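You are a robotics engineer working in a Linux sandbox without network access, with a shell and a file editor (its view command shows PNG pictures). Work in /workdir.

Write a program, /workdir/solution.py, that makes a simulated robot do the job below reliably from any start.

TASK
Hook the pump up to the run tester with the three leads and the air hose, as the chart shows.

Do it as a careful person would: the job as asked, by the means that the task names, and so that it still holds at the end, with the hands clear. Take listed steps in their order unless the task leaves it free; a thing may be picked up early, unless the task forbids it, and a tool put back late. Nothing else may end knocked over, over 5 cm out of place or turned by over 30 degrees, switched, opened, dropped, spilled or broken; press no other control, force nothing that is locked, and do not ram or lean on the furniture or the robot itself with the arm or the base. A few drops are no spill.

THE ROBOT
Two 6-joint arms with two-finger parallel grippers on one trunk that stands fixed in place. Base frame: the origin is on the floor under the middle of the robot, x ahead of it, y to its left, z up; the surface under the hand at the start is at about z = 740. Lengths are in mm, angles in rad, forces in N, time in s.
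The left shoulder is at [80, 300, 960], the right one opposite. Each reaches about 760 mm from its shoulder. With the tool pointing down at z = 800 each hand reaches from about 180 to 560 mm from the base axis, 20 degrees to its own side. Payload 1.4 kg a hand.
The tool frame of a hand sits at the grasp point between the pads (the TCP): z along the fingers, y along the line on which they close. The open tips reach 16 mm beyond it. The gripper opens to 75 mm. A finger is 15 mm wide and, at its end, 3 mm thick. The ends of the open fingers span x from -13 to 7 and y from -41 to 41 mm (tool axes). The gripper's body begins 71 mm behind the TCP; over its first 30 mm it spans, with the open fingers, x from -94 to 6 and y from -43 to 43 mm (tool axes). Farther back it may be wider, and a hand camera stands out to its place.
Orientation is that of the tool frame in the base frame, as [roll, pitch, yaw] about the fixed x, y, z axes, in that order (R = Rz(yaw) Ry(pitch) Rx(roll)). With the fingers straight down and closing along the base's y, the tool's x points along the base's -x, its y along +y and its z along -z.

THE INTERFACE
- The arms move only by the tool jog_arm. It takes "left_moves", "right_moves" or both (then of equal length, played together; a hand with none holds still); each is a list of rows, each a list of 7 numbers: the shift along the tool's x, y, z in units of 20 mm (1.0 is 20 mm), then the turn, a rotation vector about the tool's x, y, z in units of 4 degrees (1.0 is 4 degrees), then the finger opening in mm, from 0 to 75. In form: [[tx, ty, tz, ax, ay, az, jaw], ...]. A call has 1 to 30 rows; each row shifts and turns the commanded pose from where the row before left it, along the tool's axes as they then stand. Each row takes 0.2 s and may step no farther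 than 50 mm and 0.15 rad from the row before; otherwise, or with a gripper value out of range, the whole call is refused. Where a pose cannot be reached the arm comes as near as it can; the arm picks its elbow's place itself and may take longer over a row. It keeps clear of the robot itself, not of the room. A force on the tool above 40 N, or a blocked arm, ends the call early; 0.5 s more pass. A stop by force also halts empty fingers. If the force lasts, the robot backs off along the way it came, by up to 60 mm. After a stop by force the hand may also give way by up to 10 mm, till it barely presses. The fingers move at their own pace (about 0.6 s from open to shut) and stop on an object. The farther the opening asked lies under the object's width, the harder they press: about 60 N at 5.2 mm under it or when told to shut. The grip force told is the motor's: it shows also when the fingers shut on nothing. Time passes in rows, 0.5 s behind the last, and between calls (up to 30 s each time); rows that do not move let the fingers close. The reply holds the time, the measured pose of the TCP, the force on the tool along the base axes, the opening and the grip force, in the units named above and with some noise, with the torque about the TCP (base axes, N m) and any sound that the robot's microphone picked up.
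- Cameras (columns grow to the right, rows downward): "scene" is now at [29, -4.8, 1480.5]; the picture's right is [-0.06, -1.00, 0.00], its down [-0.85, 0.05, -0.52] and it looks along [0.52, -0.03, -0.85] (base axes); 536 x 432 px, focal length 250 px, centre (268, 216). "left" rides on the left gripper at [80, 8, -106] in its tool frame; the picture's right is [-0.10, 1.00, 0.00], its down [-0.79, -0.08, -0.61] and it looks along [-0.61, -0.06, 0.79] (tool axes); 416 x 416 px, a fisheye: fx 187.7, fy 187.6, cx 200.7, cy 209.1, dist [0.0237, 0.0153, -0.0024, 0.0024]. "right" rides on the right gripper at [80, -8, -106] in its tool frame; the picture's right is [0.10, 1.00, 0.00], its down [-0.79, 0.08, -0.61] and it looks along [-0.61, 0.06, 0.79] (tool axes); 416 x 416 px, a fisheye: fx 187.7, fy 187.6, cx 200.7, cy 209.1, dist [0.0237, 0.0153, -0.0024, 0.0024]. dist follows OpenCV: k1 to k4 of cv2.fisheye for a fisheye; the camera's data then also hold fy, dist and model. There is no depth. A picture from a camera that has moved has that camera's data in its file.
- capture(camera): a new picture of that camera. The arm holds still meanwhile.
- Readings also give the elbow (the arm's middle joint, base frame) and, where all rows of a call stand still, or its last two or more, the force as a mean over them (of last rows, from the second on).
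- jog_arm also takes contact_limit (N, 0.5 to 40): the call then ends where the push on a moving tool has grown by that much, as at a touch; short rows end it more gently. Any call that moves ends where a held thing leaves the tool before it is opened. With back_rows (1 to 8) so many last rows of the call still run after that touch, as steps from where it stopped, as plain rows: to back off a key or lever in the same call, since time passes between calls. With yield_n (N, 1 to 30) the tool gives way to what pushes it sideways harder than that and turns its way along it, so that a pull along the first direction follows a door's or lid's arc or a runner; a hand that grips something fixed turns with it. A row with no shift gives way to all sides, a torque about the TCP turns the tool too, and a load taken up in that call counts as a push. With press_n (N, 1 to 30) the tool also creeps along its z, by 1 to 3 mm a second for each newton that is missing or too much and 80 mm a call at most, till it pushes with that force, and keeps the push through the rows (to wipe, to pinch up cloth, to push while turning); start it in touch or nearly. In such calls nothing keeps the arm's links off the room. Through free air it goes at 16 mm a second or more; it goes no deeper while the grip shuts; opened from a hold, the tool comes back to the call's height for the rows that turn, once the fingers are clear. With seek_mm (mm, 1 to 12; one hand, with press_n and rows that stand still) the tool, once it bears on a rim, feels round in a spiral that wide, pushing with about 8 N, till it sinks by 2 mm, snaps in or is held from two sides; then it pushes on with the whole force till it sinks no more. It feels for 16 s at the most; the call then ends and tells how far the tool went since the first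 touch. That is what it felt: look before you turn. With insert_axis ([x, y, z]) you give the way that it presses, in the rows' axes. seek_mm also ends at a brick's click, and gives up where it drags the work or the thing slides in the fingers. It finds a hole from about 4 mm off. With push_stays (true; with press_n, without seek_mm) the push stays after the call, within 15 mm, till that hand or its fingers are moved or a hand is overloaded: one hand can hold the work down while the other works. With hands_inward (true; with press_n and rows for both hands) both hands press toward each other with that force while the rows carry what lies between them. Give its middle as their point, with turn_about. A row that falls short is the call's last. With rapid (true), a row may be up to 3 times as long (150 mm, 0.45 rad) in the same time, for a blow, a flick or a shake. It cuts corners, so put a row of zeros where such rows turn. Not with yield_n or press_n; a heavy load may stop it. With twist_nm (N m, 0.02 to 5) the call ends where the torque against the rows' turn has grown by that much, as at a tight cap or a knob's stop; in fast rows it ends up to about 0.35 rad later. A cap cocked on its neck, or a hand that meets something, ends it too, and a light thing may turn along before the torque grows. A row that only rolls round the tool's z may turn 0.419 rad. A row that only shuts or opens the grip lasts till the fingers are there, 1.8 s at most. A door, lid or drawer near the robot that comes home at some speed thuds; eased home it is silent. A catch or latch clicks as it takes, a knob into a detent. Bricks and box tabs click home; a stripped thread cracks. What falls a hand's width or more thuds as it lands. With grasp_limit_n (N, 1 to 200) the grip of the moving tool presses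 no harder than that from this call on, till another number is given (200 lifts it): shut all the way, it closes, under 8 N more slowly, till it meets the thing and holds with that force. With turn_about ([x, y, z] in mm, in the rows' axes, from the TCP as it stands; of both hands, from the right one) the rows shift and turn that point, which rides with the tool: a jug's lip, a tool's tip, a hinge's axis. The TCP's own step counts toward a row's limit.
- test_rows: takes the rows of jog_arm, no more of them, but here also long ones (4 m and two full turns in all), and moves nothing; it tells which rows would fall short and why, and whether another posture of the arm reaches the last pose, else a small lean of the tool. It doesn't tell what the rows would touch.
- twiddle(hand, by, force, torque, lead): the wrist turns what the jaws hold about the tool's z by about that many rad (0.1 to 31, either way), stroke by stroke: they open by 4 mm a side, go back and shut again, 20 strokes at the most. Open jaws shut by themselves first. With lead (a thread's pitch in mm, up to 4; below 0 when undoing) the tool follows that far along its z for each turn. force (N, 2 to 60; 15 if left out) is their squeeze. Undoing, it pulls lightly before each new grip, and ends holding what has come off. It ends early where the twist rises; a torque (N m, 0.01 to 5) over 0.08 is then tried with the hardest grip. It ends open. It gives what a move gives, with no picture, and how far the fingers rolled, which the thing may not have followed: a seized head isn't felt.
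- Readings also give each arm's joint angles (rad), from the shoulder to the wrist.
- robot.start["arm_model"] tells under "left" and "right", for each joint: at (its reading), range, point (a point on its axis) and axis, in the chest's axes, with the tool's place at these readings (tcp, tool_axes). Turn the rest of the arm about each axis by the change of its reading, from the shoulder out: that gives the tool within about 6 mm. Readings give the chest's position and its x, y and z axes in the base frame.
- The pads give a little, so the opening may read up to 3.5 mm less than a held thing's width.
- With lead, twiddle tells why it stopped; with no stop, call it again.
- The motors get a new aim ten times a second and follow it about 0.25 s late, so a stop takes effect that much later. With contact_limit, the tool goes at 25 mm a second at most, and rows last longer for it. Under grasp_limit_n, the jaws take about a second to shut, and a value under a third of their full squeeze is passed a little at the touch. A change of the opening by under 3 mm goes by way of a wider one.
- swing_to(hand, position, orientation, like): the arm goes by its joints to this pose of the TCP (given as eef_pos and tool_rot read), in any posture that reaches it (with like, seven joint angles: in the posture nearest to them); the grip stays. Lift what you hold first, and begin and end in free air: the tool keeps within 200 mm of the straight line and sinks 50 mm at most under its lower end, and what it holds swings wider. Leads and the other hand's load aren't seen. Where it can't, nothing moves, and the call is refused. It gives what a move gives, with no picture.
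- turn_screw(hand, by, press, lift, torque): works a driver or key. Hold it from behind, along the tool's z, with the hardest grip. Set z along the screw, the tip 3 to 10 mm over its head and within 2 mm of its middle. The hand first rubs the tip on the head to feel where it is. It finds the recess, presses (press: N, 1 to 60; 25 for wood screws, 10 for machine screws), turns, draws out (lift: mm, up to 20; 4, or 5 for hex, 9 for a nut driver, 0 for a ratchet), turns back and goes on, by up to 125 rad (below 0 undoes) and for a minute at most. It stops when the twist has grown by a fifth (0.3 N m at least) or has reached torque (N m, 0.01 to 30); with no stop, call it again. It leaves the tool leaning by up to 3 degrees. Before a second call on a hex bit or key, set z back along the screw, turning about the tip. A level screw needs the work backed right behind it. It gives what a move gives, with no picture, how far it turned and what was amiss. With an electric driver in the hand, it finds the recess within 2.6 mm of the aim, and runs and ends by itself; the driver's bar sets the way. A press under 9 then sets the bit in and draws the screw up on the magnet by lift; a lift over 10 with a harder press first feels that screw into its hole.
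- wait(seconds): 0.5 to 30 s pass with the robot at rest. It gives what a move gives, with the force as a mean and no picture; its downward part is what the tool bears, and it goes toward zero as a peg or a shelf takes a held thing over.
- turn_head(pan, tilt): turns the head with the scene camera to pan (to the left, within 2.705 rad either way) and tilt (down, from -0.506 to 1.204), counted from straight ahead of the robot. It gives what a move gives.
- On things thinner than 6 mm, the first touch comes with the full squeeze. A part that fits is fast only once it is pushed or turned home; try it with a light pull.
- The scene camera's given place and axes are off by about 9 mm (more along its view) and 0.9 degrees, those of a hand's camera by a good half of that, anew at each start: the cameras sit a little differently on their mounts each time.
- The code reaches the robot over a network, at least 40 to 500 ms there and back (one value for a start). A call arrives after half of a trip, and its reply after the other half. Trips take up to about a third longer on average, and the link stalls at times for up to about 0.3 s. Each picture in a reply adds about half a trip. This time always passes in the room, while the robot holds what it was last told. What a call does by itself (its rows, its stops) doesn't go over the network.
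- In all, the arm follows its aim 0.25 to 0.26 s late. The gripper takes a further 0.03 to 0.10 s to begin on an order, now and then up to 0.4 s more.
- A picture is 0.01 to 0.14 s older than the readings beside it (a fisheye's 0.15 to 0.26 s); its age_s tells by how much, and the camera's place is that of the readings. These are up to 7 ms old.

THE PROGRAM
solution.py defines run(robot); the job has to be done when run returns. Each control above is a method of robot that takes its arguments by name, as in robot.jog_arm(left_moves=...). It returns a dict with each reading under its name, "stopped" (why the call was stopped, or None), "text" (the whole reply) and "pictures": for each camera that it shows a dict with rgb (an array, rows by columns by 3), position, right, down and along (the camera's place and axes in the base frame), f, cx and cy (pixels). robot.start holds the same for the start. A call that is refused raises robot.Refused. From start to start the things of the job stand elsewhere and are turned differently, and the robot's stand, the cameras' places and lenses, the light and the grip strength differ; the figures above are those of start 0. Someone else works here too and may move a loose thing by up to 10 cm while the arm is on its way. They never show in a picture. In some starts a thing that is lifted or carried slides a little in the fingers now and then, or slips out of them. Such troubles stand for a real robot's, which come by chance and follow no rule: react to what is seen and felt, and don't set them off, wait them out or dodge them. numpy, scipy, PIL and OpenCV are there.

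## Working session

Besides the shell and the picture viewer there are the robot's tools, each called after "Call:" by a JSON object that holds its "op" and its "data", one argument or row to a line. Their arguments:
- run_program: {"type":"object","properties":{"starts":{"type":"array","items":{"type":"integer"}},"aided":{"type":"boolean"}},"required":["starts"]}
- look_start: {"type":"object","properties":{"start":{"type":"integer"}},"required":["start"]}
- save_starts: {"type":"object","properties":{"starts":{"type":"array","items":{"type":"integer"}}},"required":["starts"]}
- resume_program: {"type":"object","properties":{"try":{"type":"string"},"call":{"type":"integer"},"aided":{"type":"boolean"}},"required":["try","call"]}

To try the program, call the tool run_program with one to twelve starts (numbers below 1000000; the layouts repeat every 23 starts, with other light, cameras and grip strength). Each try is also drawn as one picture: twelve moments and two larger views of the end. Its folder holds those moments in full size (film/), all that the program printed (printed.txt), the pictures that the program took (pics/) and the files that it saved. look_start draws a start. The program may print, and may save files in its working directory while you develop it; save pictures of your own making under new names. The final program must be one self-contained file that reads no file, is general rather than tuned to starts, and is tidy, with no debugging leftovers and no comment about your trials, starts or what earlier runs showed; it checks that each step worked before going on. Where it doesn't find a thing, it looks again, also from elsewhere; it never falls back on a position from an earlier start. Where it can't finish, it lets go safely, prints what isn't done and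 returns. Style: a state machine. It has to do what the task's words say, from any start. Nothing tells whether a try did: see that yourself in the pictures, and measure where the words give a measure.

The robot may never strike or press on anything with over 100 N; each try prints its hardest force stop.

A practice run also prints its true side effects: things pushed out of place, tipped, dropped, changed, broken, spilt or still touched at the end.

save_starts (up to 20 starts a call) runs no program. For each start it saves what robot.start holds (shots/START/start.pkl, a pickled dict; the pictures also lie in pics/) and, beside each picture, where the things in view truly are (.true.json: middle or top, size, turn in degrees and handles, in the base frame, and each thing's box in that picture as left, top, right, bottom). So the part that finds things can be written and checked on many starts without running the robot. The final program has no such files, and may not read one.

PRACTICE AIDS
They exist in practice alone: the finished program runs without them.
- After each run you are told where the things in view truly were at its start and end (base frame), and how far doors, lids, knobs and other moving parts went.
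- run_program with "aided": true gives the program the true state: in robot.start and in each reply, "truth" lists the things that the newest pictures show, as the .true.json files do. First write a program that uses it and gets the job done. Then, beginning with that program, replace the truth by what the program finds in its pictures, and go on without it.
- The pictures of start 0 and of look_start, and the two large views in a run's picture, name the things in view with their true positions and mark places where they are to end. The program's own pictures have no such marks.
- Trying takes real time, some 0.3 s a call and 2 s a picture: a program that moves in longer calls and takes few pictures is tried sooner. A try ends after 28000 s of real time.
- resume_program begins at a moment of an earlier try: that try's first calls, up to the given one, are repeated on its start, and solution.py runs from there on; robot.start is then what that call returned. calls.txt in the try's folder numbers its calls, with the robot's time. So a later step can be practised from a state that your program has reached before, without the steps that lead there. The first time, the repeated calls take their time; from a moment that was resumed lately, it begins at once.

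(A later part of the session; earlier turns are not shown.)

```bash
cd /workdir && cat src/e_arm.py src/c_panel.py
```

```text
# --------------------------------------------------------------------- arms

class Setback(Exception):
    """A step did not work; the job may go on another way."""


FINGER = np.array([[7, 0, 16], [7, 3, 16], [-8, 0, 16], [-8, 3, 16], [6, 8, -5], [5, 25, -55], [5, 26, -70],
                   [5, 0, -70], [-70, 0, -48], [-88, 0, -66], [-88, 20, -66]], float)
EDGES = np.linspace(FINGER[[0, 2]], FINGER[[7, 8]], 50).reshape(-1, 3)
BODY = corners((-94, 6, -46, 46, -105, -67))
EYE = np.array([80.0, 0, -106])
CAMERA = corners((66, 92, -24, 24, -122, -104))
WRIST = corners((-50, 45, -42, 42, -205, -115))
HULL = np.vstack([filled(part) for part in (BODY, CAMERA, WRIST)])
FINGER_HULL = np.vstack([FINGER[:4], filled(FINGER)])
STIFFNESS = 1000 * np.array([80, 80, 80, 10, 10, 10])  # N mm per rad, joint by joint
SLACK = np.array([16, 20, 10, 22, 16, 12]) / 1000  # rad; a joint that turns back stands still for less than this
TUG = 10  # N; a cable that holds back harder would loosen plugs or drag the pump
BACKLASH = 0.0023  # rad either way between motor and link, in the one joint that gravity does not load


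def fingers(opening):
    return [(FINGER + [0, opening / 2, 0]) * [1, side, 1] for side in (1, -1)]


def lowest(poses, opening):
    """The height of the hand's lowest point over the table."""
    return carry(poses, np.vstack([*fingers(opening), HULL]))[..., 2].min(-1) - TABLE


class Arm:
    """One arm with its camera.  All its poses are true ones, by its calibration."""

    def __init__(self, robot, name):
        self.robot, self.name = robot, name
        self.side = 1 if name == 'left' else -1
        self.chain = Chain(robot.start['arm_model'][name], np.array(robot.start['chest position']))
        self.sightings, self.tips, self.touches = [], [], []
        self.balance = np.ones(3, np.float32)
        self.load = np.zeros(6)
        self.sounds = []
        self.swivel = robot.start[name + '_joint angles'][0]
        self.note(robot.start)
        self.mount = inv(self.chain.forward(self.angles)) @ View(robot.start['pictures'][name]).pose
        self.adjust(np.zeros(13))
        self.jaw = min(75.0, self.opening)
        self.parking = shift(200, 540 * self.side, 1000) @ turn(z=55 * self.side) @ hand(20)

    def adjust(self, fit):
        """Take on a calibration: joint offsets, the camera's seat, and the error of its ranges in per cent."""
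        self.fit, self.bias, self.stretch = fit, np.radians(fit[:6]), fit[12] / 100
        self.camera = self.mount @ shift(*fit[6:9]) @ turn(*fit[9:12])

    def note(self, reply):
        reading = shift(*reply[self.name + '_eef_pos'])
        reading[:3, :3] = Rotation.from_euler('xyz', reply[self.name + '_tool_rot']).as_matrix()
        motors = np.array(reply[self.name + '_joint angles'])[Chain.JOINTS]
        self.swivel = np.clip(self.swivel, motors[0] - BACKLASH, motors[0] + BACKLASH)
        self.lag = np.r_[motors[0] - self.swivel, np.zeros(5)]
        self.angles = self.chain.solve(reading[None], motors)[0][0] - self.lag
        self.opening = reply[self.name + '_opening']
        for heard in re.findall('heard:.*', reply.get('text', '')):
            self.sounds += re.findall('snap|click|pop', heard)

    def true(self, angles):
        """The joints' true angles at these readings."""
        return angles + self.bias + self.chain.sag(angles)

    @property
    def pose(self):
        return self.chain.forward(self.true(self.angles))

    @property
    def latched(self):
        return bool(self.sounds) and self.sounds[-1] != 'pop'

    def solve(self, poses):
        """Joint readings for true poses, and their room to the stops (below 0: out of reach)."""
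        angles, reached = self.chain.solve(np.asarray(poses))
        angles -= self.bias + self.chain.sag(angles - self.bias)
        return angles, np.where(reached, self.chain.room(angles), -1)

    def jog(self, rows, **options):
        reply = self.robot.jog_arm(**{self.name + '_moves': rows}, **options)
        self.note(reply)
        return reply['stopped']

    def still(self, count):
        return [[0.0] * 6 + [self.jaw]] * count

    def follow(self, postures, **options):
        """Go through these postures; tells why the arm stopped early, if it did."""
        stopped = None
        while len(postures) and not stopped:
            start, self.load = self.angles + self.load, np.zeros(6)
            postures = np.vstack([self.sweep([start, postures[0]], 46, 8), *postures[1:]])
            poses, postures = self.chain.forward(np.vstack([start, postures[:29]])), postures[29:]
            steps = inv(poses[:-1]) @ poses[1:]
            rows = np.column_stack([steps[:, :3, 3] / 20, rotvec(steps) / 4, np.full(len(steps), self.jaw)]).tolist()
            stopped = self.jog(rows + self.still(0 if options else 1), **options)
        return stopped

    def haul(self, postures):
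        """Follow the postures slowly, as long as the cable follows; a single stop may be the joints' friction."""
        stopped, place = self.follow(postures, contact_limit=TUG), None
        while stopped and 'as was asked' in stopped:
            if place is not None and distance(place, self.pose) < 20:
                return 'the cable is caught'
            place = self.pose
            postures = postures[np.abs(postures - self.angles).sum(1).argmin():]
            stopped = self.follow(postures, contact_limit=TUG)
        return stopped

    def go(self, postures):
        stopped = self.follow(postures) if self.jaw else self.haul(postures)
        if stopped:
            raise Setback(stopped)

    def straight(self, goal, step, load=0.0):
        """Aims on the straight way to a pose, the last one beyond it by a load."""
        postures, room = self.solve(line(self.pose, goal, step, np.abs(load - self.load).max() / 0.025))
        if room.min() < -0.02:
            raise Setback('the arm does not reach')
        return postures + np.linspace(self.load, load + np.zeros(6), len(postures) + 1)[1:]

    def move(self, goal, step=15):
        self.go(self.straight(goal, step))

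    def press(self, goal, force, point):
        """Aim at a pose and, by the give of the joints, beyond it, so as to bear on a point with a force."""
        _, pivots, axes = self.chain.links(self.true(self.angles))
        aims = self.straight(goal, 3, np.cross(axes[0], point - pivots[0]) @ force / STIFFNESS)
        stopped = self.follow(aims)
        if not stopped:
            self.load = aims[-1] - self.angles
        return stopped

    def rise(self, height):
        """Lift the hand straight up, or up and back as far as the arm reaches."""
        goals = np.array([shift(-back, 0, height * part) @ self.pose for part in (1, 0.5) for back in (0, 25)])
        self.move(goals[(self.solve(goals)[1] > 0).argmax()])

    def approach(self, goal, way):
        """Come to a pose along a way, each joint with its slack taken up, so that the hand can go straight on."""
        (before, there), room = self.solve([shift(*-way) @ goal, goal])
        if room.min() < -0.02:
            raise Setback('the arm does not reach')
        before += np.where(there > before - 0.001, -SLACK, SLACK)
        self.swivel = before[0]
        stopped = self.follow([*self.sweep([self.angles, before], 15), before, *self.sweep([before, there], 4), there])
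        if stopped:
            raise Setback(stopped)

    def settle(self, goal, way, tolerances, tries):
        """Approach a pose again and again, till the hand is within the tolerances along x, y and z."""
        for _ in range(tries):
            self.approach(goal, way)
            if (np.abs(self.pose - goal)[:3, 3] < tolerances).all():
                break

    def touch_down(self, goal):
        """Sink toward a pose that should put the fingertips on the table; tells how far above it they touch."""
        for _ in range(2):
            self.follow(self.straight(shift(z=-16) @ goal, 4), contact_limit=7)
            if self.pose[2, 3] < goal[2, 3] + 4:
                break
        return self.pose[2, 3] - goal[2, 3]

    def grip(self, opening):
        aim, self.jaw = self.angles + self.load, float(opening)
        self.jog(self.still(2))
        self.load = aim - self.angles

    def clearance(self, angles, opening, solids):
        """For each posture the least distance of hand, wrist and forearm from the solids."""
        if not len(angles):
            return np.zeros(0)
        poses, joints, axes = self.chain.links(self.true(angles))
        blade = FINGER_HULL + [0, opening / 2, 0]
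        points = carry(poses, np.vstack([HULL, blade, blade * [1, -1, 1]]))
        forearm = np.linspace(joints[:, 2], joints[:, 3], 6, axis=1)
        motor = np.linspace(joints[:, 4], joints[:, 4] + 40 * self.side * axes[:, 4], 3, axis=1)
        radii = np.repeat([0, 52, 38], [part.shape[1] for part in (points, forearm, motor)])
        points = np.concatenate([points, forearm, motor], 1)
        least = np.full(len(poses), np.inf)
        for frame, boxes in solids:
            local = carry(inv(frame), points).astype(np.float32)
            for box in np.reshape(boxes, (-1, 3, 2)).astype(np.float32):
                gaps = np.maximum(box[:, 0] - local, local - box[:, 1])
                outside = np.linalg.norm(np.maximum(gaps, 0), axis=2) + np.minimum(gaps.max(2), 0)
                least = np.minimum(least, (outside - radii).min(1))
        return least

    def sweep(self, postures, step, degrees=6):
        """Postures on the way through the given ones, near enough for a row each."""
        way = []
        for start, end in zip(postures, postures[1:]):
            poses = self.chain.forward(np.linspace(start, end, 11))
            moves = inv(poses[:-1]) @ poses[1:]
            longest = max(np.linalg.norm(moves[:, :3, 3], axis=1).max() / step,
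                          np.linalg.norm(rotvec(moves), axis=1).max() / degrees)
            way.extend(np.linspace(start, end, int(10 * longest) + 2)[1:])
        return np.array(way)

    def travel(self, goal, solids, margin=20, step=36, height=100):
        """Go to a pose through free air, over the cables, by the first of several ways that is clear."""
        ends = np.array([self.pose, goal])
        ends[:, 2, 3] += np.maximum(0, height - lowest(ends, self.jaw))
        home = shift(300, 250 * self.side, 960) @ hand(15)
        raised = [shift(-back, 0, up) @ ends for back, up in ((0, 0), (45, 0), (0, 60), (60, 60), (110, 130), (0, 190))]
        for way in (*raised, *([first, home, last] for first, last in raised), []):
            postures, room = self.solve([*way, goal])
            if room[-1] < 0:
                break
            angles = self.sweep([self.angles, *postures[room >= 0]], step)
            check = np.vstack([self.angles, angles])
            gaps = self.clearance(check, self.jaw, solids)
            heights = lowest(self.chain.forward(self.true(check)), self.jaw)
            if (gaps.min() >= min(margin, gaps[0] - 1, gaps[-1] - 1)
                    and heights.min() >= min(40, heights[0] - 8, heights[-1] - 8)):
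                self.go(angles)
                if distance(self.pose, goal) > 15:
                    self.move(goal)
                if distance(self.pose, goal) > 25:
                    raise Setback('the arm fell short')
                return
        raise Setback('no free way')

    def look(self):
        view = View(self.robot.capture(camera=self.name)['pictures'][self.name])
        self.angles = self.chain.solve((view.pose @ inv(self.mount))[None], self.angles)[0][0] - self.lag
        view.pose = self.pose @ self.camera
        for part in (*fingers(self.opening), BODY, WRIST):
            blot(view.free, view.image_of(carry(inv(self.camera), filled(part))))
        view.free[np.hypot(*(np.indices(view.free.shape).T - view.centre[::-1]).T) > 208] = 0
        view.free = cv2.erode(view.free, np.ones((7, 7)))
        return view

    def sight_tips(self):
        """Note where the fingertips show against the mat."""
        view = self.look()
        colour = blur(view.rgb - view.rgb.mean(2, keepdims=True), 0.6)
        along, across = np.meshgrid(np.arange(-26, 26, 0.25), np.arange(-22, 22, 0.25), indexing='ij')
        for side in (1, -1):
            tip = np.array([6.5, side * (self.opening / 2 + 1.5), 16])
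            end, shaft = view.image_of(carry(inv(self.camera), [tip, tip + [0, 2 * side, -12]]))
            ahead = (end - shaft) / np.linalg.norm(end - shaft)
            aside = np.array([-ahead[1], ahead[0]])
            pixels = end + along[..., None] * ahead + across[..., None] * aside
            patch = np.linalg.norm(cv2.remap(colour, pixels.astype(np.float32), None, cv2.INTER_CUBIC), axis=2)
            level = (np.median(patch[along > 0]) + np.percentile(patch[along < -18], 10)) / 2
            labels = cv2.connectedComponents((patch < level).astype(np.uint8))[1]
            if labels[0].any():
                finger = labels == np.bincount(labels[0][labels[0] > 0]).argmax()
                reach = along[finger].max()
                middle = across[finger & (along > reach - 4)].mean()
                self.tips.append((view, tip, end + reach * ahead + middle * aside))

    def tip_errors(self):
        if not self.tips:
            return np.zeros((0, 2))
        views, tips, pixels = zip(*self.tips)
        return views[0].image_of(carry(inv(self.camera), tips)) - pixels

    def misfit(self):
        """How far the calibration is from all that was seen and felt, in units of the expected error."""
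        parts = [self.fit / [0.7, 0.7, 0.7, 2.5, 2.5, 3, 4, 4, 6, 0.35, 0.35, 0.35, 1.5], self.tip_errors() / 0.5]
        if self.sightings:
            panels, angles, seen = map(np.array, zip(*self.sightings))
            middles = np.array([[panel.middle] for panel in panels])
            seen[:, :3, 3] += self.stretch * carry(seen, middles)[:, 0]
            eyes = self.chain.forward(self.true(angles)) @ self.camera
            offsets = inv([panel.pose for panel in panels]) @ eyes @ seen
            parts += [(carry(offsets, middles) - middles) / 0.8, rotvec(offsets) / 0.7]
        if self.touches:
            parts.append(lowest(self.chain.forward(self.true(np.array(self.touches))), 22) / 0.8)
        return np.concatenate([part.ravel() for part in parts])


def refit(arms, panels):
    """Fit the calibration of the arms and the places of the panels together."""
    before = [panel.pose for panel in panels]

    def errors(values):
        moves = values[26:].reshape(2, 4)
        for arm, fit in zip(arms, values[:26].reshape(2, 13)):
            arm.adjust(fit.copy())
        for panel, pose, move in zip(panels, before, moves):
            panel.pose = pose @ shift(*move[:3]) @ turn(z=move[3])
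        standing = [(panel.pose[2, 3] - TABLE - panel.height, heading(panel.pose) / 0.5) for panel in panels]
        return np.concatenate([moves[:, :2].ravel() / 100, *standing, *(arm.misfit() for arm in arms)])

    start = np.concatenate([*(arm.fit for arm in arms), np.zeros(8)])
    errors(least_squares(errors, start, loss='soft_l1', f_scale=1.5, ftol=1e-4).x)


# ------------------------------------------------------------------- panels

class Panel:
    """A front panel.  Its frame is that of its leftmost socket."""

    def __init__(self, face, left, top, sockets, height, solids):
        picture = cv2.imdecode(np.frombuffer(base64.b64decode(face), np.uint8), cv2.IMREAD_COLOR)
        self.rgb = picture[..., ::-1].astype(np.float32)
        self.left, self.top, self.sockets, self.height, self.solids = left, top, sockets, height, solids
        self.points = self.grid(1)
        self.middle = self.points.mean((0, 1))
        self.pose = None

    def grid(self, step, wide=0, high=0):
        rows, columns = self.rgb.shape[:2]
        z, y = np.meshgrid(self.top - np.arange(-high, rows + high, step),
                           self.left - np.arange(-wide, columns + wide, step), indexing='ij')
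        return np.stack([np.zeros_like(y), y, z], -1).astype(float)

    def search(self, view, guesses, wide, high):
        """The best match within wide and high of any guessed pose, and its score."""
        size = view.pixel_size(guesses[len(guesses) // 2][:3, 3])
        step = max(2, int(size))
        face = blur(self.rgb, 0.8 * size)[::step, ::step]
        points = self.grid(step, wide, high)
        best = -1, None
        for guess in guesses:
            scores = cv2.matchTemplate(view.sample(view.rgb, carry(guess, points)), face, cv2.TM_CCOEFF_NORMED)
            _, score, _, (column, row) = cv2.minMaxLoc(scores)
            if score > best[0]:
                best = score, guess @ shift(0, wide - column * step, high - row * step)
        return best

    def align(self, view, pose, blurs, trust=0.0):
        """Fit the face to the picture; trust holds its turn near the given one."""
        start = pose
        for sigma in blurs:
            image = blur(gray(view.rgb), sigma)
            size = view.pixel_size(carry(pose, self.middle))
            face = blur(gray(self.rgb), np.sqrt(max(0, (sigma ** 2 + 0.4) * size ** 2 - 0.4)))
            down, across = np.gradient(face)
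            ridge = cv2.Laplacian(blur(face, 0.8), -1)
            weights = np.ones_like(face)
            for _ in range(12):
                world = carry(pose, self.points)
                seen = view.sample(view.free, world) > 0.99
                if seen.mean() < 0.15:
                    return pose, 0.0
                points, value, weight = self.points[seen], face[seen], weights[seen]
                found = view.sample(image, world, cv2.INTER_CUBIC)[seen]
                plane = np.column_stack([np.ones(len(points)), points[:, 1:] / 100])
                light = np.column_stack([plane * value[:, None], plane, ridge[seen]])
                for _ in range(2):
                    gains = np.linalg.lstsq(light * weight[:, None], found * weight, rcond=None)[0]
                    error = found - light @ gains
                    spread = 2.2 * np.median(np.abs(error)) + 0.12 * abs(gains[0]) * value.std() + 0.1
                    weight = 1 / (1 + (error / spread) ** 2)
                weights[seen] = weight
                sight = points - (inv(pose) @ view.pose)[:3, 3]
                slope = np.column_stack([np.zeros(len(points)), across[seen], down[seen]])
                slope[:, 0] = -(slope * sight).sum(1) / sight[:, 0]
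                slope *= (plane @ gains[:3])[:, None]
                system = np.hstack([slope, np.radians(np.cross(points, slope)), light]) * (weight / spread)[:, None]
                hold = trust * np.eye(3, system.shape[1], 3)
                step = np.linalg.lstsq(np.vstack([system, hold]),
                                       np.r_[error * weight / spread, trust * rotvec(inv(pose) @ start)], rcond=None)[0]
                pose = pose @ shift(*step[:3]) @ turn(*step[3:6])
                if np.abs(step[:6]).max() < 0.02:
                    break
        covariance = np.cov(found, value, aweights=weight)
        match = covariance[0, 1] / np.sqrt(covariance[0, 0] * covariance[1, 1] + 1e-9)
        return pose, match


def make_panels():
    """Solids are boxes in the panel's frame: x from, to, y from, to, z from, to."""
    pump = Panel(PUMP_FACE, 18, 33, {'U1': 0, 'U2': 28, 'Z2': 56, 'OUT': 88}, 60,
                 [(0, 120, -110, 20, -60, 36), (-10, 125, -162, 62, -60, -46), (8, 120, -160, 52, -60, 170)])
    tester = Panel(TESTER_FACE, 32, 84, {'START': 0, 'LINE': 36, 'NEUTRAL': 72, 'FLOW': 120}, 62,
                   [(0, 190, -158, 36, -62, 90), (15, 110, 30, 60, -62, 0)])
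    return pump, tester
```

```bash
cd /workdir && cat src/d_plugs.py; grep -v "^ *'[A-Za-z0-9+/=]\{60,\}" src/y_faces.py | cut -c1-200 | head -40
```

```text
# -------------------------------------------------------------------- leads

PIN = 14.0
MAT = np.array([65, 120, 115], np.float32)
MAT_HUE = np.array([-0.478, -0.043], np.float32)


@dataclass(eq=False)
class Lead:
    """A lead or hose: its hue beside the mat's, its plugs' outline and its two sockets."""
    name: str
    hue: tuple
    outline: tuple
    labels: dict
    plugged: set = field(default_factory=set)
    phantoms: list = field(default_factory=list)
    setbacks: int = 0

    @property
    def radius(self):
        return max(self.outline[1])

    @property
    def thickness(self):
        return 2 * self.outline[1][-1]

    @property
    def wanting(self):
        return [panel for panel in self.labels if panel not in self.plugged]

    def socket(self, panel):
        return panel.pose @ shift(y=-panel.sockets[self.labels[panel]])

    def tint(self, hues, spread=0.17):
        """From 0 to 1: how much of this lead's colour each pixel holds."""
        ratio = (hues[..., 0] + 1j * hues[..., 1]) / complex(*self.hue)
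        share = np.clip(1.5 * ratio.real - 0.25, 0, 1) * np.clip(2.2 - np.abs(np.angle(ratio)) / spread, 0, 1)
        return share.astype(np.float32)


def make_leads(pump, tester):
    """The chart.  An outline is the radius at distances behind the shoulder."""
    banana = (0, 24, 28, 36, 38), (6.5, 6.5, 3, 3, 2)
    coupling = (0, 4, 5, 17, 18, 24, 27, 36), (6.5, 6.5, 8, 8, 6.5, 6.5, 4, 3.5)
    return [Lead('red lead', (1.35, 0.07), banana, {pump: 'U1', tester: 'LINE'}),
            Lead('blue lead', (0.19, 0.76), banana, {pump: 'U2', tester: 'NEUTRAL'}),
            Lead('purple lead', (0.68, 0.6), banana, {pump: 'Z2', tester: 'START'}),
            Lead('air hose', (0.41, -0.72), coupling, {pump: 'OUT', tester: 'FLOW'})]


def hues_of(rgb):
    """Each pixel's colour, less its brightness, counted from the mat's."""
    return (rgb[..., [0, 2]] - rgb[..., 1:2]) / (rgb.mean(-1, keepdims=True) + 15) - MAT_HUE


def corners(box):
    return np.array(list(product(*np.reshape(box, (3, 2)))), float)


def filled(vertices):
    """Points on all the lines between the corners of a convex part."""
    first, second = np.triu_indices(len(vertices), 1)
    part = np.array([0.25, 0.5, 0.75])[:, None, None]
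    points = np.vstack([vertices, *(vertices[first] * part + vertices[second] * (1 - part))])
    return points[np.sort(np.unique(np.round(points / 12), axis=0, return_index=True)[1])]


def blot(mask, pixels):
    cv2.fillConvexPoly(mask, cv2.convexHull(pixels.round().astype(np.int32)), 0)


class Ground:
    """A piece of the table as a view shows it, seen from above at 1 px a mm."""

    def __init__(self, view, low, high, leads, solids):
        self.view, self.low = view, np.round(low)
        y, x = np.mgrid[0:int(high[1] - low[1]), 0:int(high[0] - low[0])]
        points = np.stack([x + self.low[0], y + self.low[1], np.full(x.shape, TABLE + 7)], -1)
        rgb = np.maximum(view.sample(view.rgb, points, cv2.INTER_CUBIC), 0)
        self.seen = view.sample(view.free, points) > 0.99
        green = self.seen & (rgb[..., 1] > 1.3 * rgb[..., 0]) & (np.abs(rgb[..., 2] / (rgb[..., 1] + 1) - 0.96) < 0.2)
        self.balance = MAT / np.median(rgb[green], 0) if green.sum() > 500 else np.ones(3, np.float32)
        rgb *= self.balance
        hues = hues_of(rgb)
        self.tints = {lead: lead.tint(hues) for lead in leads}
        self.cables = np.max(list(self.tints.values()), 0)
        self.thin = {lead: cv2.morphologyEx(tint, cv2.MORPH_TOPHAT, cv2.getStructuringElement(
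            cv2.MORPH_ELLIPSE, (int(lead.thickness + 4) | 1,) * 2)) for lead, tint in self.tints.items()}
        self.metal = np.clip((rgb.min(2) - 75) / 50, 0, 1)
        self.things = (blur(np.linalg.norm(hues, axis=2), 1) > 0.17).astype(np.float32)
        hidden = shaded(view.pose[:3, 3], points[::3, ::3], solids)
        self.open = blur(cv2.resize(1 - hidden.astype(np.float32), x.shape[::-1]), 7)
        self.open *= blur(green.astype(np.float32), 12) > 0.1

    def at(self, image, points, beyond=0.0):
        """What a map holds at a 2D array of points."""
        return cv2.remap(image, (points[..., :2] - self.low).astype(np.float32), None, cv2.INTER_LINEAR,
                         borderValue=beyond)

    def space(self, lead=None):
        """The distance from the nearest thing, leaving out a lead."""
        taken = self.things > 0.5
        if lead:
            taken &= cv2.dilate(self.tints[lead], np.ones((9, 9))) < 0.2
        return cv2.distanceTransform((~taken & self.seen).astype(np.uint8), cv2.DIST_L2, 5)

    def crowding(self, handle, width, opening, span):
        """From 0 to 1: how plainly a cable lies where fingertips that span a handle would come down and close."""
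        near = width / 2 + 1.5 + self.view.pixel_size(handle[:3, 3])
        along, across = np.mgrid[span[0] - 2:span[1] + 2, near:max(near + 2, opening / 2 + 4) + 0.1]
        shares = [self.at(self.cables, carry(handle, np.stack([along, side * across, 0 * along], -1))) for side in (1, -1)]
        return np.clip(2 * max(blur(share, 1.5).max() for share in shares) - 0.35, 0, 1)

    def plugs(self, lead):
        """The lead's plugs that lie here, as (score, pose), the best first."""
        smooth = blur(self.tints[lead], 4.5)
        peaks = (smooth == cv2.dilate(smooth, np.ones((15, 15)))) & (smooth > 0.33) & (self.open > 0.25)
        crossed = np.max([thin for other, thin in self.thin.items() if other is not lead], 0)
        found = [self.fit_plug(lead, self.low + [column, row], crossed)
                 for row, column in sorted(np.argwhere(peaks), key=lambda peak: -smooth[tuple(peak)])[:14]]
        kept = []
        for score, pose in sorted(found, key=lambda plug: -plug[0]):
            if score > 0.45 and all(distance(pose @ shift(-12), other @ shift(-12)) > 11 for _, other in kept):
                kept.append((score, pose))
        return kept

    def loose_plugs(self, lead):
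        """The likeliest plugs, as many as the lead has loose, less those that a close look has ruled out."""
        return [pose for score, pose in self.plugs(lead)
                if score > 0.6 and all(distance(pose, phantom) > 25 for phantom in lead.phantoms)][:len(lead.wanting)]

    def fit_plug(self, lead, middle, crossed):
        """The best match of a plug near a place.

        A misfit counts less where a cable plainly crosses, and more where the mat shows through, as in a loop.
        """
        size = self.view.pixel_size(np.r_[middle, TABLE])
        least = self.tints[lead] * self.seen
        most = np.where(self.seen, least - np.float32(max(0, 0.75 - size / 4)) * self.thin[lead], 0.6)
        across, along = np.mgrid[-12:12.1:1.5, -42:16.1:1.5]
        soft = np.hypot(0.55 * size, 0.5) / 1.5
        radius = np.interp(-along, *lead.outline)
        body = blur(np.clip((radius - np.abs(across)) / 1.5 + 0.5, 0, 1) * np.clip(0.5 - along / 1.5, 0, 1), soft).ravel()
        pin = blur(((np.abs(across) < 2.5) & (along > 1) & (along < PIN)).astype(float), soft).ravel()
        pin = pin / pin.sum() - (along.ravel() > 0) / (along > 0).sum()
        weights = np.where((np.abs(across) > lead.radius + 1) | (along < -36), 0.45, 1 + (along > 2)).ravel()
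        local = (along + 12 + 1j * across).ravel()
        place, angle = complex(*middle), 0.0
        for reach, angles in ((5, np.arange(0, 360, 15)), (2.4, np.arange(-9, 10, 3)), (0.8, np.arange(-3, 4))):
            steps = np.linspace(-reach, reach, 5)
            places, angles = (a.ravel() for a in np.meshgrid(place + (steps + 1j * steps[:, None]), angle + angles))
            points = places[:, None] + np.exp(1j * np.radians(angles))[:, None] * local
            points = np.stack([points.real, points.imag], -1)
            misfit = (np.maximum(body - self.at(least, points), 0) ** 2 * (1 - 0.7 * self.at(crossed, points))
                      + np.maximum(self.at(most, points, 0.6) - body, 0) ** 2)
            scores = (0.85 - misfit @ weights / (body ** 2 @ weights)
                      + np.clip(self.at(self.metal, points) @ pin, 0, 0.5) * 0.5)
            best = scores.argmax()
            place, angle = places[best], angles[best]
        core = points[best:best + 1, body > 0.92]
        cover = self.at(least, core) + 2 * self.at(crossed, core) + self.at(1 - np.float32(self.seen), core)
        hollow = np.maximum(1 - cover / 0.6, 0).mean()
        return (scores[best] - 1.5 * min(hollow, 0.12),
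                shift(place.real, place.imag, TABLE + lead.radius) @ turn(z=angle) @ shift(12))

    def trail(self, lead, plug):
        """Points along the cable that leaves a plug, as far as it can be followed."""
        tint, bends = np.minimum(blur(self.tints[lead], 1.2), 0.4), np.arange(-24, 25, 3)
        turns, ahead = np.array([turn(z=bend) for bend in bends]), np.outer(np.arange(4, 25, 3), [-1, 0, 0])
        poses, lost = [plug @ shift(-32)], 0
        while len(poses) < 32 and lost < 3:
            shares = self.at(tint, carry(poses[-1] @ turns, ahead)).mean(1)
            best = (shares - 0.002 * np.abs(bends)).argmax()
            poses.append(poses[-1] @ turns[best] @ shift(-8))
            lost = lost + 1 if shares[best] < 0.08 else 0
        return np.array(poses)

    def strands(self, lead):
        """Handles along the lead's cable: poses like those of a plug lying in its place."""
        tint = blur(self.tints[lead], 1.5) * (self.open > 0.9)
        down, across = np.gradient(tint)
        double = blur(across ** 2 - down ** 2, 6) + 2j * blur(across * down, 6)
        straight = np.abs(double) > 0.6 * blur(across ** 2 + down ** 2, 6)
        middles = np.argwhere((tint > 0.25) & straight & (tint >= cv2.dilate(tint, np.ones((3, 3))) - 0.03))
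        kept = []
        for row, column in sorted(middles, key=lambda middle: -tint[tuple(middle)]):
            if all(np.hypot(row - other[0], column - other[1]) > 22 for other in kept):
                kept.append((row, column))
        return [shift(*self.low + [column, row], TABLE + lead.thickness / 2)
                @ turn(z=np.angle(double[row, column], deg=True) / 2 + 90) @ shift(12) for row, column in kept]


def dip(pitch):
    """The pose that turns a plug pin down about its middle."""
    return shift(-12) @ turn(y=pitch) @ shift(12)


def gap_of(view, balance, lead, socket):
    """How far a plug stands out of a socket, by its front edge as seen from above; None if it is not there."""
    x, y = np.mgrid[-22:14:0.25, -3:4:1.5]
    rgb = view.sample(view.rgb, carry(socket, np.stack([x, y, 0 * x], -1))) * balance
    if lead.tint(hues_of(rgb))[x < -5].mean() < 0.15:
        return None
    colour = blur((rgb[..., [0, 2]] - rgb[..., 1:2]) @ np.add(lead.hue, MAT_HUE), 4).mean(1)
    edge = x[40 + np.diff(colour[40:]).argmin(), 0]
    return 0.9 * lead.radius - lead.outline[0][np.argmax(lead.outline[1])] - edge


def seat_of(view, balance, lead, plug):
    """How a held plug lies off its expected pose, by its outline from behind; None if it is not there."""
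    z, y = np.mgrid[20:-20:-0.25, 15:-15:-0.25]
    rgb = view.sample(view.rgb, carry(plug, np.stack([0 * z - 12, y, z], -1)), cv2.INTER_CUBIC)
    rgb, core = np.maximum(rgb, 0) * balance, np.hypot(y, z + 1) < 6
    if lead.tint(hues_of(rgb), 0.27)[core].mean() < 0.3:  # wide, for the mat tinges its underside
        return None
    colour = np.add(lead.hue, MAT_HUE)
    share = (rgb[..., [0, 2]] - rgb[..., 1:2]) @ colour / (colour @ colour) / (rgb.mean(-1) + 40)
    share = np.clip(share / max(np.percentile(share[core], 30), 0.1), 0, 1).astype(np.float32)
    eye = (inv(plug) @ view.pose)[:3, 3]
    z, y, along = z[24:-24, 12:-12, None], y[24:-24, 12:-12, None], np.arange(0, 30, 2)
    best = -1, None
    for pitch in range(-16, 23, 2):
        sights = carry(dip(pitch), np.outer(along, [-1, 0, 0])) - eye
        scales = (-12 - eye[0]) / sights[:, 0]
        discs = eye + sights * scales[:, None]
        outline = (np.interp(along, *lead.outline) * scales - np.hypot(y - discs[:, 1], z - discs[:, 2])).max(-1)
        for inside in (outline - 0.4, outline, outline + 0.4):
            edge = inside * np.exp(-inside ** 2)
            edge = np.where(edge > 0, edge / edge[edge > 0].sum(), -edge / edge[edge < 0].sum())
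            _, score, _, (_, row) = cv2.minMaxLoc(cv2.matchTemplate(share, edge.astype(np.float32), cv2.TM_CCORR))
            score -= 0.07 * (pitch != 0)
            if score > best[0]:
                best = score, shift(z=6 - row / 4) @ dip(pitch)
    return best[1]


# --------------------------------------------- the two front panels, 1 px a mm

PUMP_FACE = """
/9j/4AAQSkZJRgABAQAAAQABAAD/2wBDAAYEBQYFBAYGBQYHBwYIChAKCgkJChQODwwQFxQYGBcUFhYaHSUfGhsjHBYWICwgIyYnKSopGR8tMC0oMCUo
KSj/2wBDAQcHBwoIChMKChMoGhYaKCgoKCgoKCgoKCgoKCgoKCgoKCgoKCgoKCgoKCgoKCgoKCgoKCgoKCgoKCgoKCgoKCj/wAARCAAwAH8DASIAAhEB
AxEB/8QAHAAAAQUBAQEAAAAAAAAAAAAABQABAgMGBAcI/8QAMxAAAQMEAQMCBQMBCQAAAAAAAQIDBAAFBhESEyExB1EUFkFhkxVVcSIXMjVSY4GhscH/
xAAaAQEAAgMBAAAAAAAAAAAAAAAAAgMBBAUG/8QAIxEAAgIBAwMFAAAAAAAAAAAAAAECEQMEEzEFElIUMlGRsf/aAAwDAQACEQMRAD8AyPp9ZpGW5H+m
LuLkUdNTnUCeXj6arc2701jzrxcrZHyWV8Tb+PW3GGv6hsaPKgHoASfUAkjywv8A8r0gTF4nn+SS7lAnORbkhpUd2Owp0KKUkFJ14NSKmzAPYxZ2LK9c
3sqmpYaeWxwEPa1KT50AfH3o8z6WCTYRdIuRyFMqY66AqOASOOxvvXbFaftPpVdGbjAlpnXRchcdhEdTi08z2CtD+n/ethicxMr06Q0GZLLsaF0XUvsq
bIUEd9bHegs8qawdlrCo2R3PIJTLLqUlTbccLIJOh9aIXX05iWt+1sysmmBdyXwZ1GBG9b79+1aKRbJd39CokaAyt6SGUOBtI7q4q2QPvqlPuDmVX/FP
062XJCLW4ZEtUiOpsI0nXEb8n+KCzDwcYtU27s29GRXRvruKZYfdg8WnVjyEq33olM9M3Y+WwLKL88UyY63i6WhtPE+NUfsl2GSZmzOv8O5RUxXyi3Qk
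w1htB8dRata3WouwV/arYux7wX/+xSxZ5lkWDxMfeWibeb0tCUdRTrMDm2kfdW64X8bsrMGDKTkN1f8AjEF1ppqAVL4Dyoj6Ct96i30y8hYx6WzcWrKg
B2Y6xGWvr/UNggePeqsyy8ORbfbrDCmxYklstuzRBWVMtDsUpGt7NLABiemUW446q8W7Jn345ZU6jbAG9A9jXnGIW97IbuuE7OWwlKCorCd+K+krCzAj
YAtm0IkJhtRnEpMhsoWTo7JBr539MGFSchmR0nipyO4kK9ia1Ndklj08pxdNFmFKU0mG2MStkh9TLeUcnU72OA768696scwqA1HZfXkqg09vpq6f97Xt
RcWW5zINstq7emKYaiVSeQ0oaPjXfvVtrtV0LloiyYXRat61KU8VghY+mhXlH1HUc7v4dHZh4mbRi0CTGkqt+RrkOMoKykN+1ZzHn1uFwPOFQB13r1W3
25+BZ76H2gjqrcWgjXdJFeQ2EaQ9v/NXe6DrsmaU++VpGnrMSilSB9uuMy2SfiLdJdjP61zbVo6oocyyU+b5P/MaAnzS1s6Hmuyawe+c8l3/AI7cPzKq
LmYZG42pC75PUhQ0QXj3FB3GHG08lpGvB0Qdfz7VVQBmJlN/hx0MRbxOZZQNJQh0gAfarTmWS/vtw/MqgNTaZW6CUAaHkk6H/NAG/nLJSO99uH5jXOvJ
b45Mblru0xUltJSh0unkkHyAaErSUKKVAgjsQaagD4zLJQdi+3D8xpDMslG9Xy4d/wDWNAANnQHc1a4w42nkoDXg6IOv5oAuvLchcQpC71OUhQ0QXToi
hcOXIhPdaI+4y7ojmg6Nc+6VYcVJU0ZTrgKfMN5/dJf5DT/MF5/c5X5DQ1tBWrQIGhsk/QUyCy9yEeQl1aRtSQCDVPpcPgvoluS+Qgu/XZxBSu4yilQ0
R1D3FW2RZShY35NCK7Leso5aG91ZDHDH7FRFyb5OSpNOFt1CwNlJ3o1A0qmYJtoYj/EKYLqlyCCrn4T332qFKmoB6k4hmTGSxJLiUpXzBR7/AHqFKgLX
3A67yA0NADf2GqqpUqAm0stuoWBspO6dAYYEgsdUqfO1cz2T332qulQD0qanoCxlSRzQvfBxJSSPp96ogQG7e6p4yEunRCUpHv71OlugoVdkFIUFb81x
11wVpTvlsfejB//Z"""

TESTER_FACE = """
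/9j/4AAQSkZJRgABAQAAAQABAAD/2wBDAAYEBQYFBAYGBQYHBwYIChAKCgkJChQODwwQFxQYGBcUFhYaHSUfGhsjHBYWICwgIyYnKSopGR8tMC0oMCUo
KSj/2wBDAQcHBwoIChMKChMoGhYaKCgoKCgoKCgoKCgoKCgoKCgoKCgoKCgoKCgoKCgoKCgoKCgoKCgoKCgoKCgoKCgoKCj/wAARCABlALwDASIAAhEB
AxEB/8QAGwAAAQUBAQAAAAAAAAAAAAAAAAECBAUGBwP/xABGEAABAwMBBAMKCwYGAwAAAAABAgMEAAURBhITITEHUZEUFRYiMkFVYXGTFyMzQlJTcoGS
sdElNUNFVMEkJmJzoeEnNFb/xAAZAQEBAQEBAQAAAAAAAAAAAAAAAQIDBAX/xAAmEQACAgEEAwEAAQUAAAAAAAAAAQIRAxITIVEEFDFSQQUVMkKR/9oA
DAMBAAIRAxEAPwCo1Vqu/Qr9Ljxrk82yheEpHmFVPhpqP0q/XhrY/wCZ5v2zVJX1cWKDiuD508klJ8mh8NNR+ln6PDXUnpaR21ns0ma3sw6MbkuzWWzV
WpJ9xjxRen296oJ2jxxW1mR58aUYa+kEJnY+SUyR92a5lpcjwigZ4/Gp/Ous3C42Fern40mzsJmBvxJKlk5Vjhwrhlgk+EdYTbXLM/I8LI0KQ+/qF0bo
4ASM7Q66jWGXqa72yZMGonmhG4bJGdqrWO3cLjHnW57YVOWcttggZHqo0/apen9O3Vq8tiK68fi0rIyr2Vmo185Lqd/SLeW9W26DClDULz6JJ5JHke2q
m9XrUtqWhK7++sHHHHKtRAurTKosKYQpMgBCNo+Seusx0oxBBuG5CwsADiDVhFN00SUnVpl5YlzrwwFI14tt3GVNlkkihs3F+apiHrlbzaPlHNyRsVnO
jrHdDvLyD+VWegUrN3uIajokL2jhtXJVJY0myqbdHtcLk9GCkRekBUmSOAaDChk9Wakx1XFqI0u8a4XCfcGUt7oq9nGvHUduvb+8PgZAgpB4ykcx6+dT
LYjUqbexHmWS3322nhvcAlA+1WdMaLqdkOI9c3J5iyddpacJwjYQVhQ+6pctFxZuDUJvXi3ZLhACNwRVBerbb7braO1a0pQ2rBWgKyEK84r2kj/yDB5e
WKu2vqJrZZ3F5y3OusSukRSJLfAt9zKPH20lvNzftPfKXrdcWLt7CVlkqz2VZaph3l2bL7n0PAltHyZSh4x9fOoUZ6Pa9Co79WhqQnf4VHLhSE9lZ0qv
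hrU7+ldfXtQwrZ3ytuqjcoAOyXEJKSD6way3hnqIj97SO0VqtZvB/TDK9PRmo1lPFxpHEhfrNc1Brvjxxa5RynOSfDND4Z6i9LSO2k8MtRelpHaKz+aM
102odGNyXZofDLUXpaR21eWLU97kQ1LeuL61BZGSfUKwdaPTWO96uP8AEP5CuObHBR4R0xzk39N7d+j+Jc570t2a8hTp2ikAYFQvgyg+kH+wVC6bH5TU
W0oiSnoxcdKVKbURVOjRcwtpJ1JcBkA+Ua+avIyRX09bxwvlGkPRlB9IP9go+DKD/Xv9grMeCDxXseFU3b+jvOP50L0g82cOarnIP+p3H96e1k/RNvH0
```

```bash
cd /workdir/dev && cat t96.py exp_hose.py trace_job.py t94.py t80.py sub.py
```

```text
from harness import *
from core import *
import glob
st=pickle.load(open(sorted(glob.glob('/workdir/shots/*/start.pkl'))[0],'rb'))
class R: start=st
arms=[Arm(R,n) for n in ('left','right')]; P=make_panels(); leads=make_leads(*P); grasp=grasp_for(16,24,LEAN)
np.set_printoptions(precision=2)
for x in (483,533):
  for py in (122,172,222,272):
    P[0].pose=shift(x,py+50,800); P[1].pose=shift(x,py-240,802)
    sol=[ROBOT,*((p.pose,p.solids) for p in P),*[(l.socket(p),[(-38,0,-8,8,-8,8)]) for l in leads[:3] for p in P]]
    out=[]
    for roll in (0,20,40,55,70,90):
        pose=leads[3].socket(P[0])@turn(x=roll)@grasp; a=arms[1]
        q,room=a.solve([shift(20,0,20)@pose,pose])
        out.append(f"{roll}: room {room[0]:.2f}/{room[1]:.2f} elb {q[1,2]:.2f} clr {a.clearance(q[1:],20,sol)[0]:.0f} low {lowest(pose,20):.0f}")
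    print(x,py-38,' | '.join(out))
print(a.chain.point, a.chain.tool[:3,3])
import json
for f in sorted(glob.glob('/workdir/shots/*/pics/*scene*.true.json'),key=lambda f:int(f.split('/')[3]))[:23]:
    T=json.load(open(f)); T=T if isinstance(T,list) else T.get('things',T)
    print(f.split('/')[3],[(t['centre'][:2],t.get('yaw')) for t in T if t['name'] in('hose plug',)],[t['centre'][:2] for t in T if 'finished' in t['name']])
"hose only, with extra random moves to gather pictures of coils"
import core, numpy as np
from core import *
def patch(job,spy,extra=7):
    rng=np.random.default_rng(int(abs(spy.start['left_eef_pos'][0]*1000+spy.start['right_eef_pos'][1]*100)))
    for l in job.leads[:3]: l.setbacks=999
    hose=job.leads[3]; choose=Planner.choose; spots0=core.SPOTS; st=dict(first=None)
    def ch(self,lead,plug,arms,ground):
        if len(lead.plugged)==1:
            if st['first'] is None: st['first']=job.rounds
            if job.rounds<st['first']+extra:
                core.SPOTS=spots0@turn(z=st.setdefault(job.rounds,rng.choice([0,100,-100,180])))
                try: p=cheapest(list(self.moving(lead,plug,arms,ground,25)))
                finally: core.SPOTS=spots0
                if p and p.cost<200: return p
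        return choose(self,lead,plug,arms,ground)
    Planner.choose=ch
"dev wrapper: runs core.Job with logging"
from harness import *
import core, copy
from core import *
def slim(v):
    w=copy.copy(v); w.rgb=v.rgb.astype('u1'); w.free=v.free.astype('u1'); return w
class Enough(BaseException): pass
STATES='draw_back find_panels calibrate survey search fish inspect pick lift lay_down bring measure enter push regrip reseat withdraw release set_aside put_down get_clear verify give_up'.split()
def main(robot,limit=2500,patch=None):
    sys.stdout=open('out.txt','w',buffering=1); spy=Spy(robot); log=[]; t0=time.time(); job=Job(spy); cur=['']; last={}
    if patch: patch(job,spy)
    def pl(p): return f"{p.kind} {p.arm.name} cost {p.cost:.0f} plug {pstr(p.handle)} open {p.opening} lean {np.degrees(np.arcsin(p.grasp[0,2])):.0f} gx {p.grasp[0,3]:.1f} -> {pstr(p.target) if p.target is not None else job.lead.labels[p.panel]}" if p else 'None'
    def true(P):
        c=(P@shift(-12))[:3,3]; T=[t for t in spy.truth if 'plug' in t['name'] and job.lead.name.split()[0].replace('air','hose') in t['name']]
        if not T: return ''
        t=min(T,key=lambda t:np.linalg.norm(np.array(t['centre'])-c))
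        return f"true d {np.array(t['centre'])-c} z {t['centre'][2]} yaw {t.get('yaw')} tilt {t.get('tilt')}"
    def wrap(cls,name,after=None,state=False):
        f=getattr(cls,name)
        def g(*a,**k):
            if state and name=='survey' and spy.t>limit: raise Enough()
            if state: cur[0]=name; print(f'== {name} #{spy.n} t={spy.t:.0f} real={time.time()-t0:.0f}',job.lead.name)
            try: r=f(*a,**k)
            except Exception as e:
                if state and not isinstance(e,Setback): traceback.print_exc(file=sys.stdout)
                raise
            if after: after(r,*a)
            return r
        g.__name__=name; setattr(cls,name,g)
    def keep(v,who):
        log.append(dict(tag=cur[0],view=slim(v),who=who,n=spy.n,truth=spy.truth,lead=job.lead.name,plan=job.plan and {k:(job.panels.index(x) if k=='panel' and x else x) for k,x in vars(job.plan).items() if k!='arm'},
             panels=[p.pose for p in job.panels],arms=[dict(camera=a.camera,bias=a.bias,fit=a.fit,pose=a.pose,angles=a.angles,balance=a.balance,opening=a.opening) for a in job.arms],plugged=[[job.panels.index(p) for p in l.plugged] for l in job.leads],failures=job.planner and list(job.planner.failures)))
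    wrap(Arm,'look',lambda r,s:keep(r,s.name)); wrap(Job,'look_over',lambda r,s:keep(r,'scene'))
    after=dict(
      calibrate=lambda r,s:[print(' ',a.name,len(a.sightings),a.fit,pstr(p.pose),np.abs(a.tip_errors()).max(1),'misfit %.1f'%np.abs(a.misfit()).max()) for a,p in zip(s.arms,s.panels)],
      survey=lambda r,s:r==s.inspect and print('  aim',s.lead.name,pstr(s.aim[1]),s.aim[0].name),
      search=lambda r,s:r==s.inspect and print('  aim',s.lead.name,pstr(s.aim[1]),s.aim[0].name),
      inspect=lambda r,s:(print('  plan',pl(s.plan)),print('  ',true(s.plan.handle))), fish=lambda r,s:print('  plan',pl(s.plan)),
      pick=lambda r,s:print('  opening',s.plan.arm.opening,'grasp',pstr(s.plan.grasp)),
      set_aside=lambda r,s:s.plan.target is not None and print('  aside',pstr(s.plan.target)),
      measure=lambda r,s:print('  socket',pstr(s.socket),'d',(s.socket-s.lead.socket(s.plan.panel))[:3,3],true(s.held())))
    for n in STATES: wrap(Job,n,after.get(n),True)
    wrap(core,'seat_of',lambda r,*a:print('  held','None' if r is None else 'z%.1f/p%.0f'%((r@shift(-12))[2,3],rotvec(r)[1])))
    wrap(Panel,'align',lambda r,*a:cur[0]=='measure' and print('  match %.2f'%r[1]))
    wrap(Arm,'touch_down',lambda r,s,goal:(last.update(goal=goal),print('  touch',(s.pose-goal)[:3,3],rotvec(inv(goal)@s.pose))))
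    wrap(Arm,'press',lambda r,s,*a:cur[0]=='pick' and print('  pressed',(s.pose-last['goal'])[:3,3]))
    wrap(Arm,'grip',lambda r,s,*a:cur[0]=='pick' and print('  grip',a,s.opening,spy.last[s.name+'_grasp_force'],(s.pose-last['goal'])[:3,3],spy.last[s.name+'_force']))
    wrap(Arm,'approach',lambda r,s,g,w:print('   settled',pstr(inv(job.socket)@job.held())) if cur[0]=='enter' else print('   came',(s.pose-g)[:3,3]))
    wrap(Job,'bear',lambda r,s,sh,F=0:print('   #%d bear'%spy.n,np.array(sh),F,'->',pstr(inv(job.socket)@job.held()),spy.last[s.plan.arm.name+'_force'],s.plan.arm.opening,s.plan.arm.sounds))
    try: job.run()
    except Enough: print('time cap')
    except Exception: traceback.print_exc(file=sys.stdout)
    finally:
        msg=f"real {time.time()-t0:.0f} t {spy.t:.0f} calls {spy.n} pics {spy.npic} plugged {[len(l.plugged) for l in job.leads]} setbacks {[l.setbacks for l in job.leads]} rounds {job.rounds}"
        print(msg); pickle.dump(log,open('log.pkl','wb')); pickle.dump(({a:b for a,b in robot.start.items() if a!='pictures'},spy.log),open('calls.pkl','wb')); sys.stdout.close(); sys.stdout=sys.__stdout__; print(msg)
from t87 import *
import os
C=collections.Counter(); N=collections.Counter(); Z=[]
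for a in sys.argv[1:]:
  for d in sorted(glob.glob(f'/workdir/runs/{a}*')):
    if not os.path.exists(d+'/out.txt'): continue
    for r in rounds(d):
        b=r['blk']
        if '126' in d and r['n']>470: break
        m=re.search(r'== pick.*?came \[([^\]]*)\]',b,re.S)
        if m: Z.append((float(m[1].split()[2]),r['run'],r['n'],r['kind'],r['lead'],m[1],[t[:40] for t in r['trouble']]))
        if '== enter' not in b: continue
        k=b.count('== enter')
        for i in range(k): N[i]+=1
        if r['ok']: C[k-1]+=1
        if '== regrip' in b:
            pre=b.split('== regrip')[0]; t=re.findall(r'yaw \S+ tilt (\d+)',pre)
            post=b.split('== regrip')[1]
            print(r['run'],r['n'],r['lead'],'try',pre.count('== enter'),'tilts',t[1:],'held',re.findall(r'held (\S+)',pre)[-1:],[re.search(r'\] (\d+) -> \[(\S+ \S+ \S+)',l).groups() for l in pre.split('== enter')[-1].split('\n') if ' bear ' in l][::2],'->','DROP' if 'not between' in post else 'OK' if '== release' in post and '== withdraw' not in post else 'miss')
print([(i,C[i],N[i]) for i in sorted(N)])
z=np.array([q[0] for q in Z]); print(len(z),np.percentile(z,[1,10,50,90,95,99]))
for q in sorted(Z)[-32:]: print(q)
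import re,glob,collections,numpy as np
rows=[]
for d in sorted(glob.glob('/workdir/runs/0[23]*')):
    try: txt=open(d+'/out.txt').read()
    except: continue
    m=re.search(r'plugged \[(.*?)\] setbacks \[(.*?)\] rounds (\d+)',txt)
    if not m: continue
    seq=[];rounds=collections.Counter(); rel=[]
    for blk in txt.split('== survey')[1:]:
        k=re.search(r'== (?:inspect|search) #\d+ t=\d+ real=\d+ (\w+)',blk)
        if not k: continue
        c={'air':'H','red':'r','blue':'b','purple':'p'}[k[1]]
        rounds[c]+=1; seq.append(c+('*' if '== release' in blk else ''))
    print(d.split('/')[-1].ljust(12),m[1].replace(', ',''),m[2].ljust(12),''.join(seq))
def sub(f,*pairs):
    f='/workdir/'+f; s=open(f).read()
    for a,b in pairs:
        assert s.count(a)==1,(f,a,s.count(a)); s=s.replace(a,b)
    open(f,'w').write(s)
```

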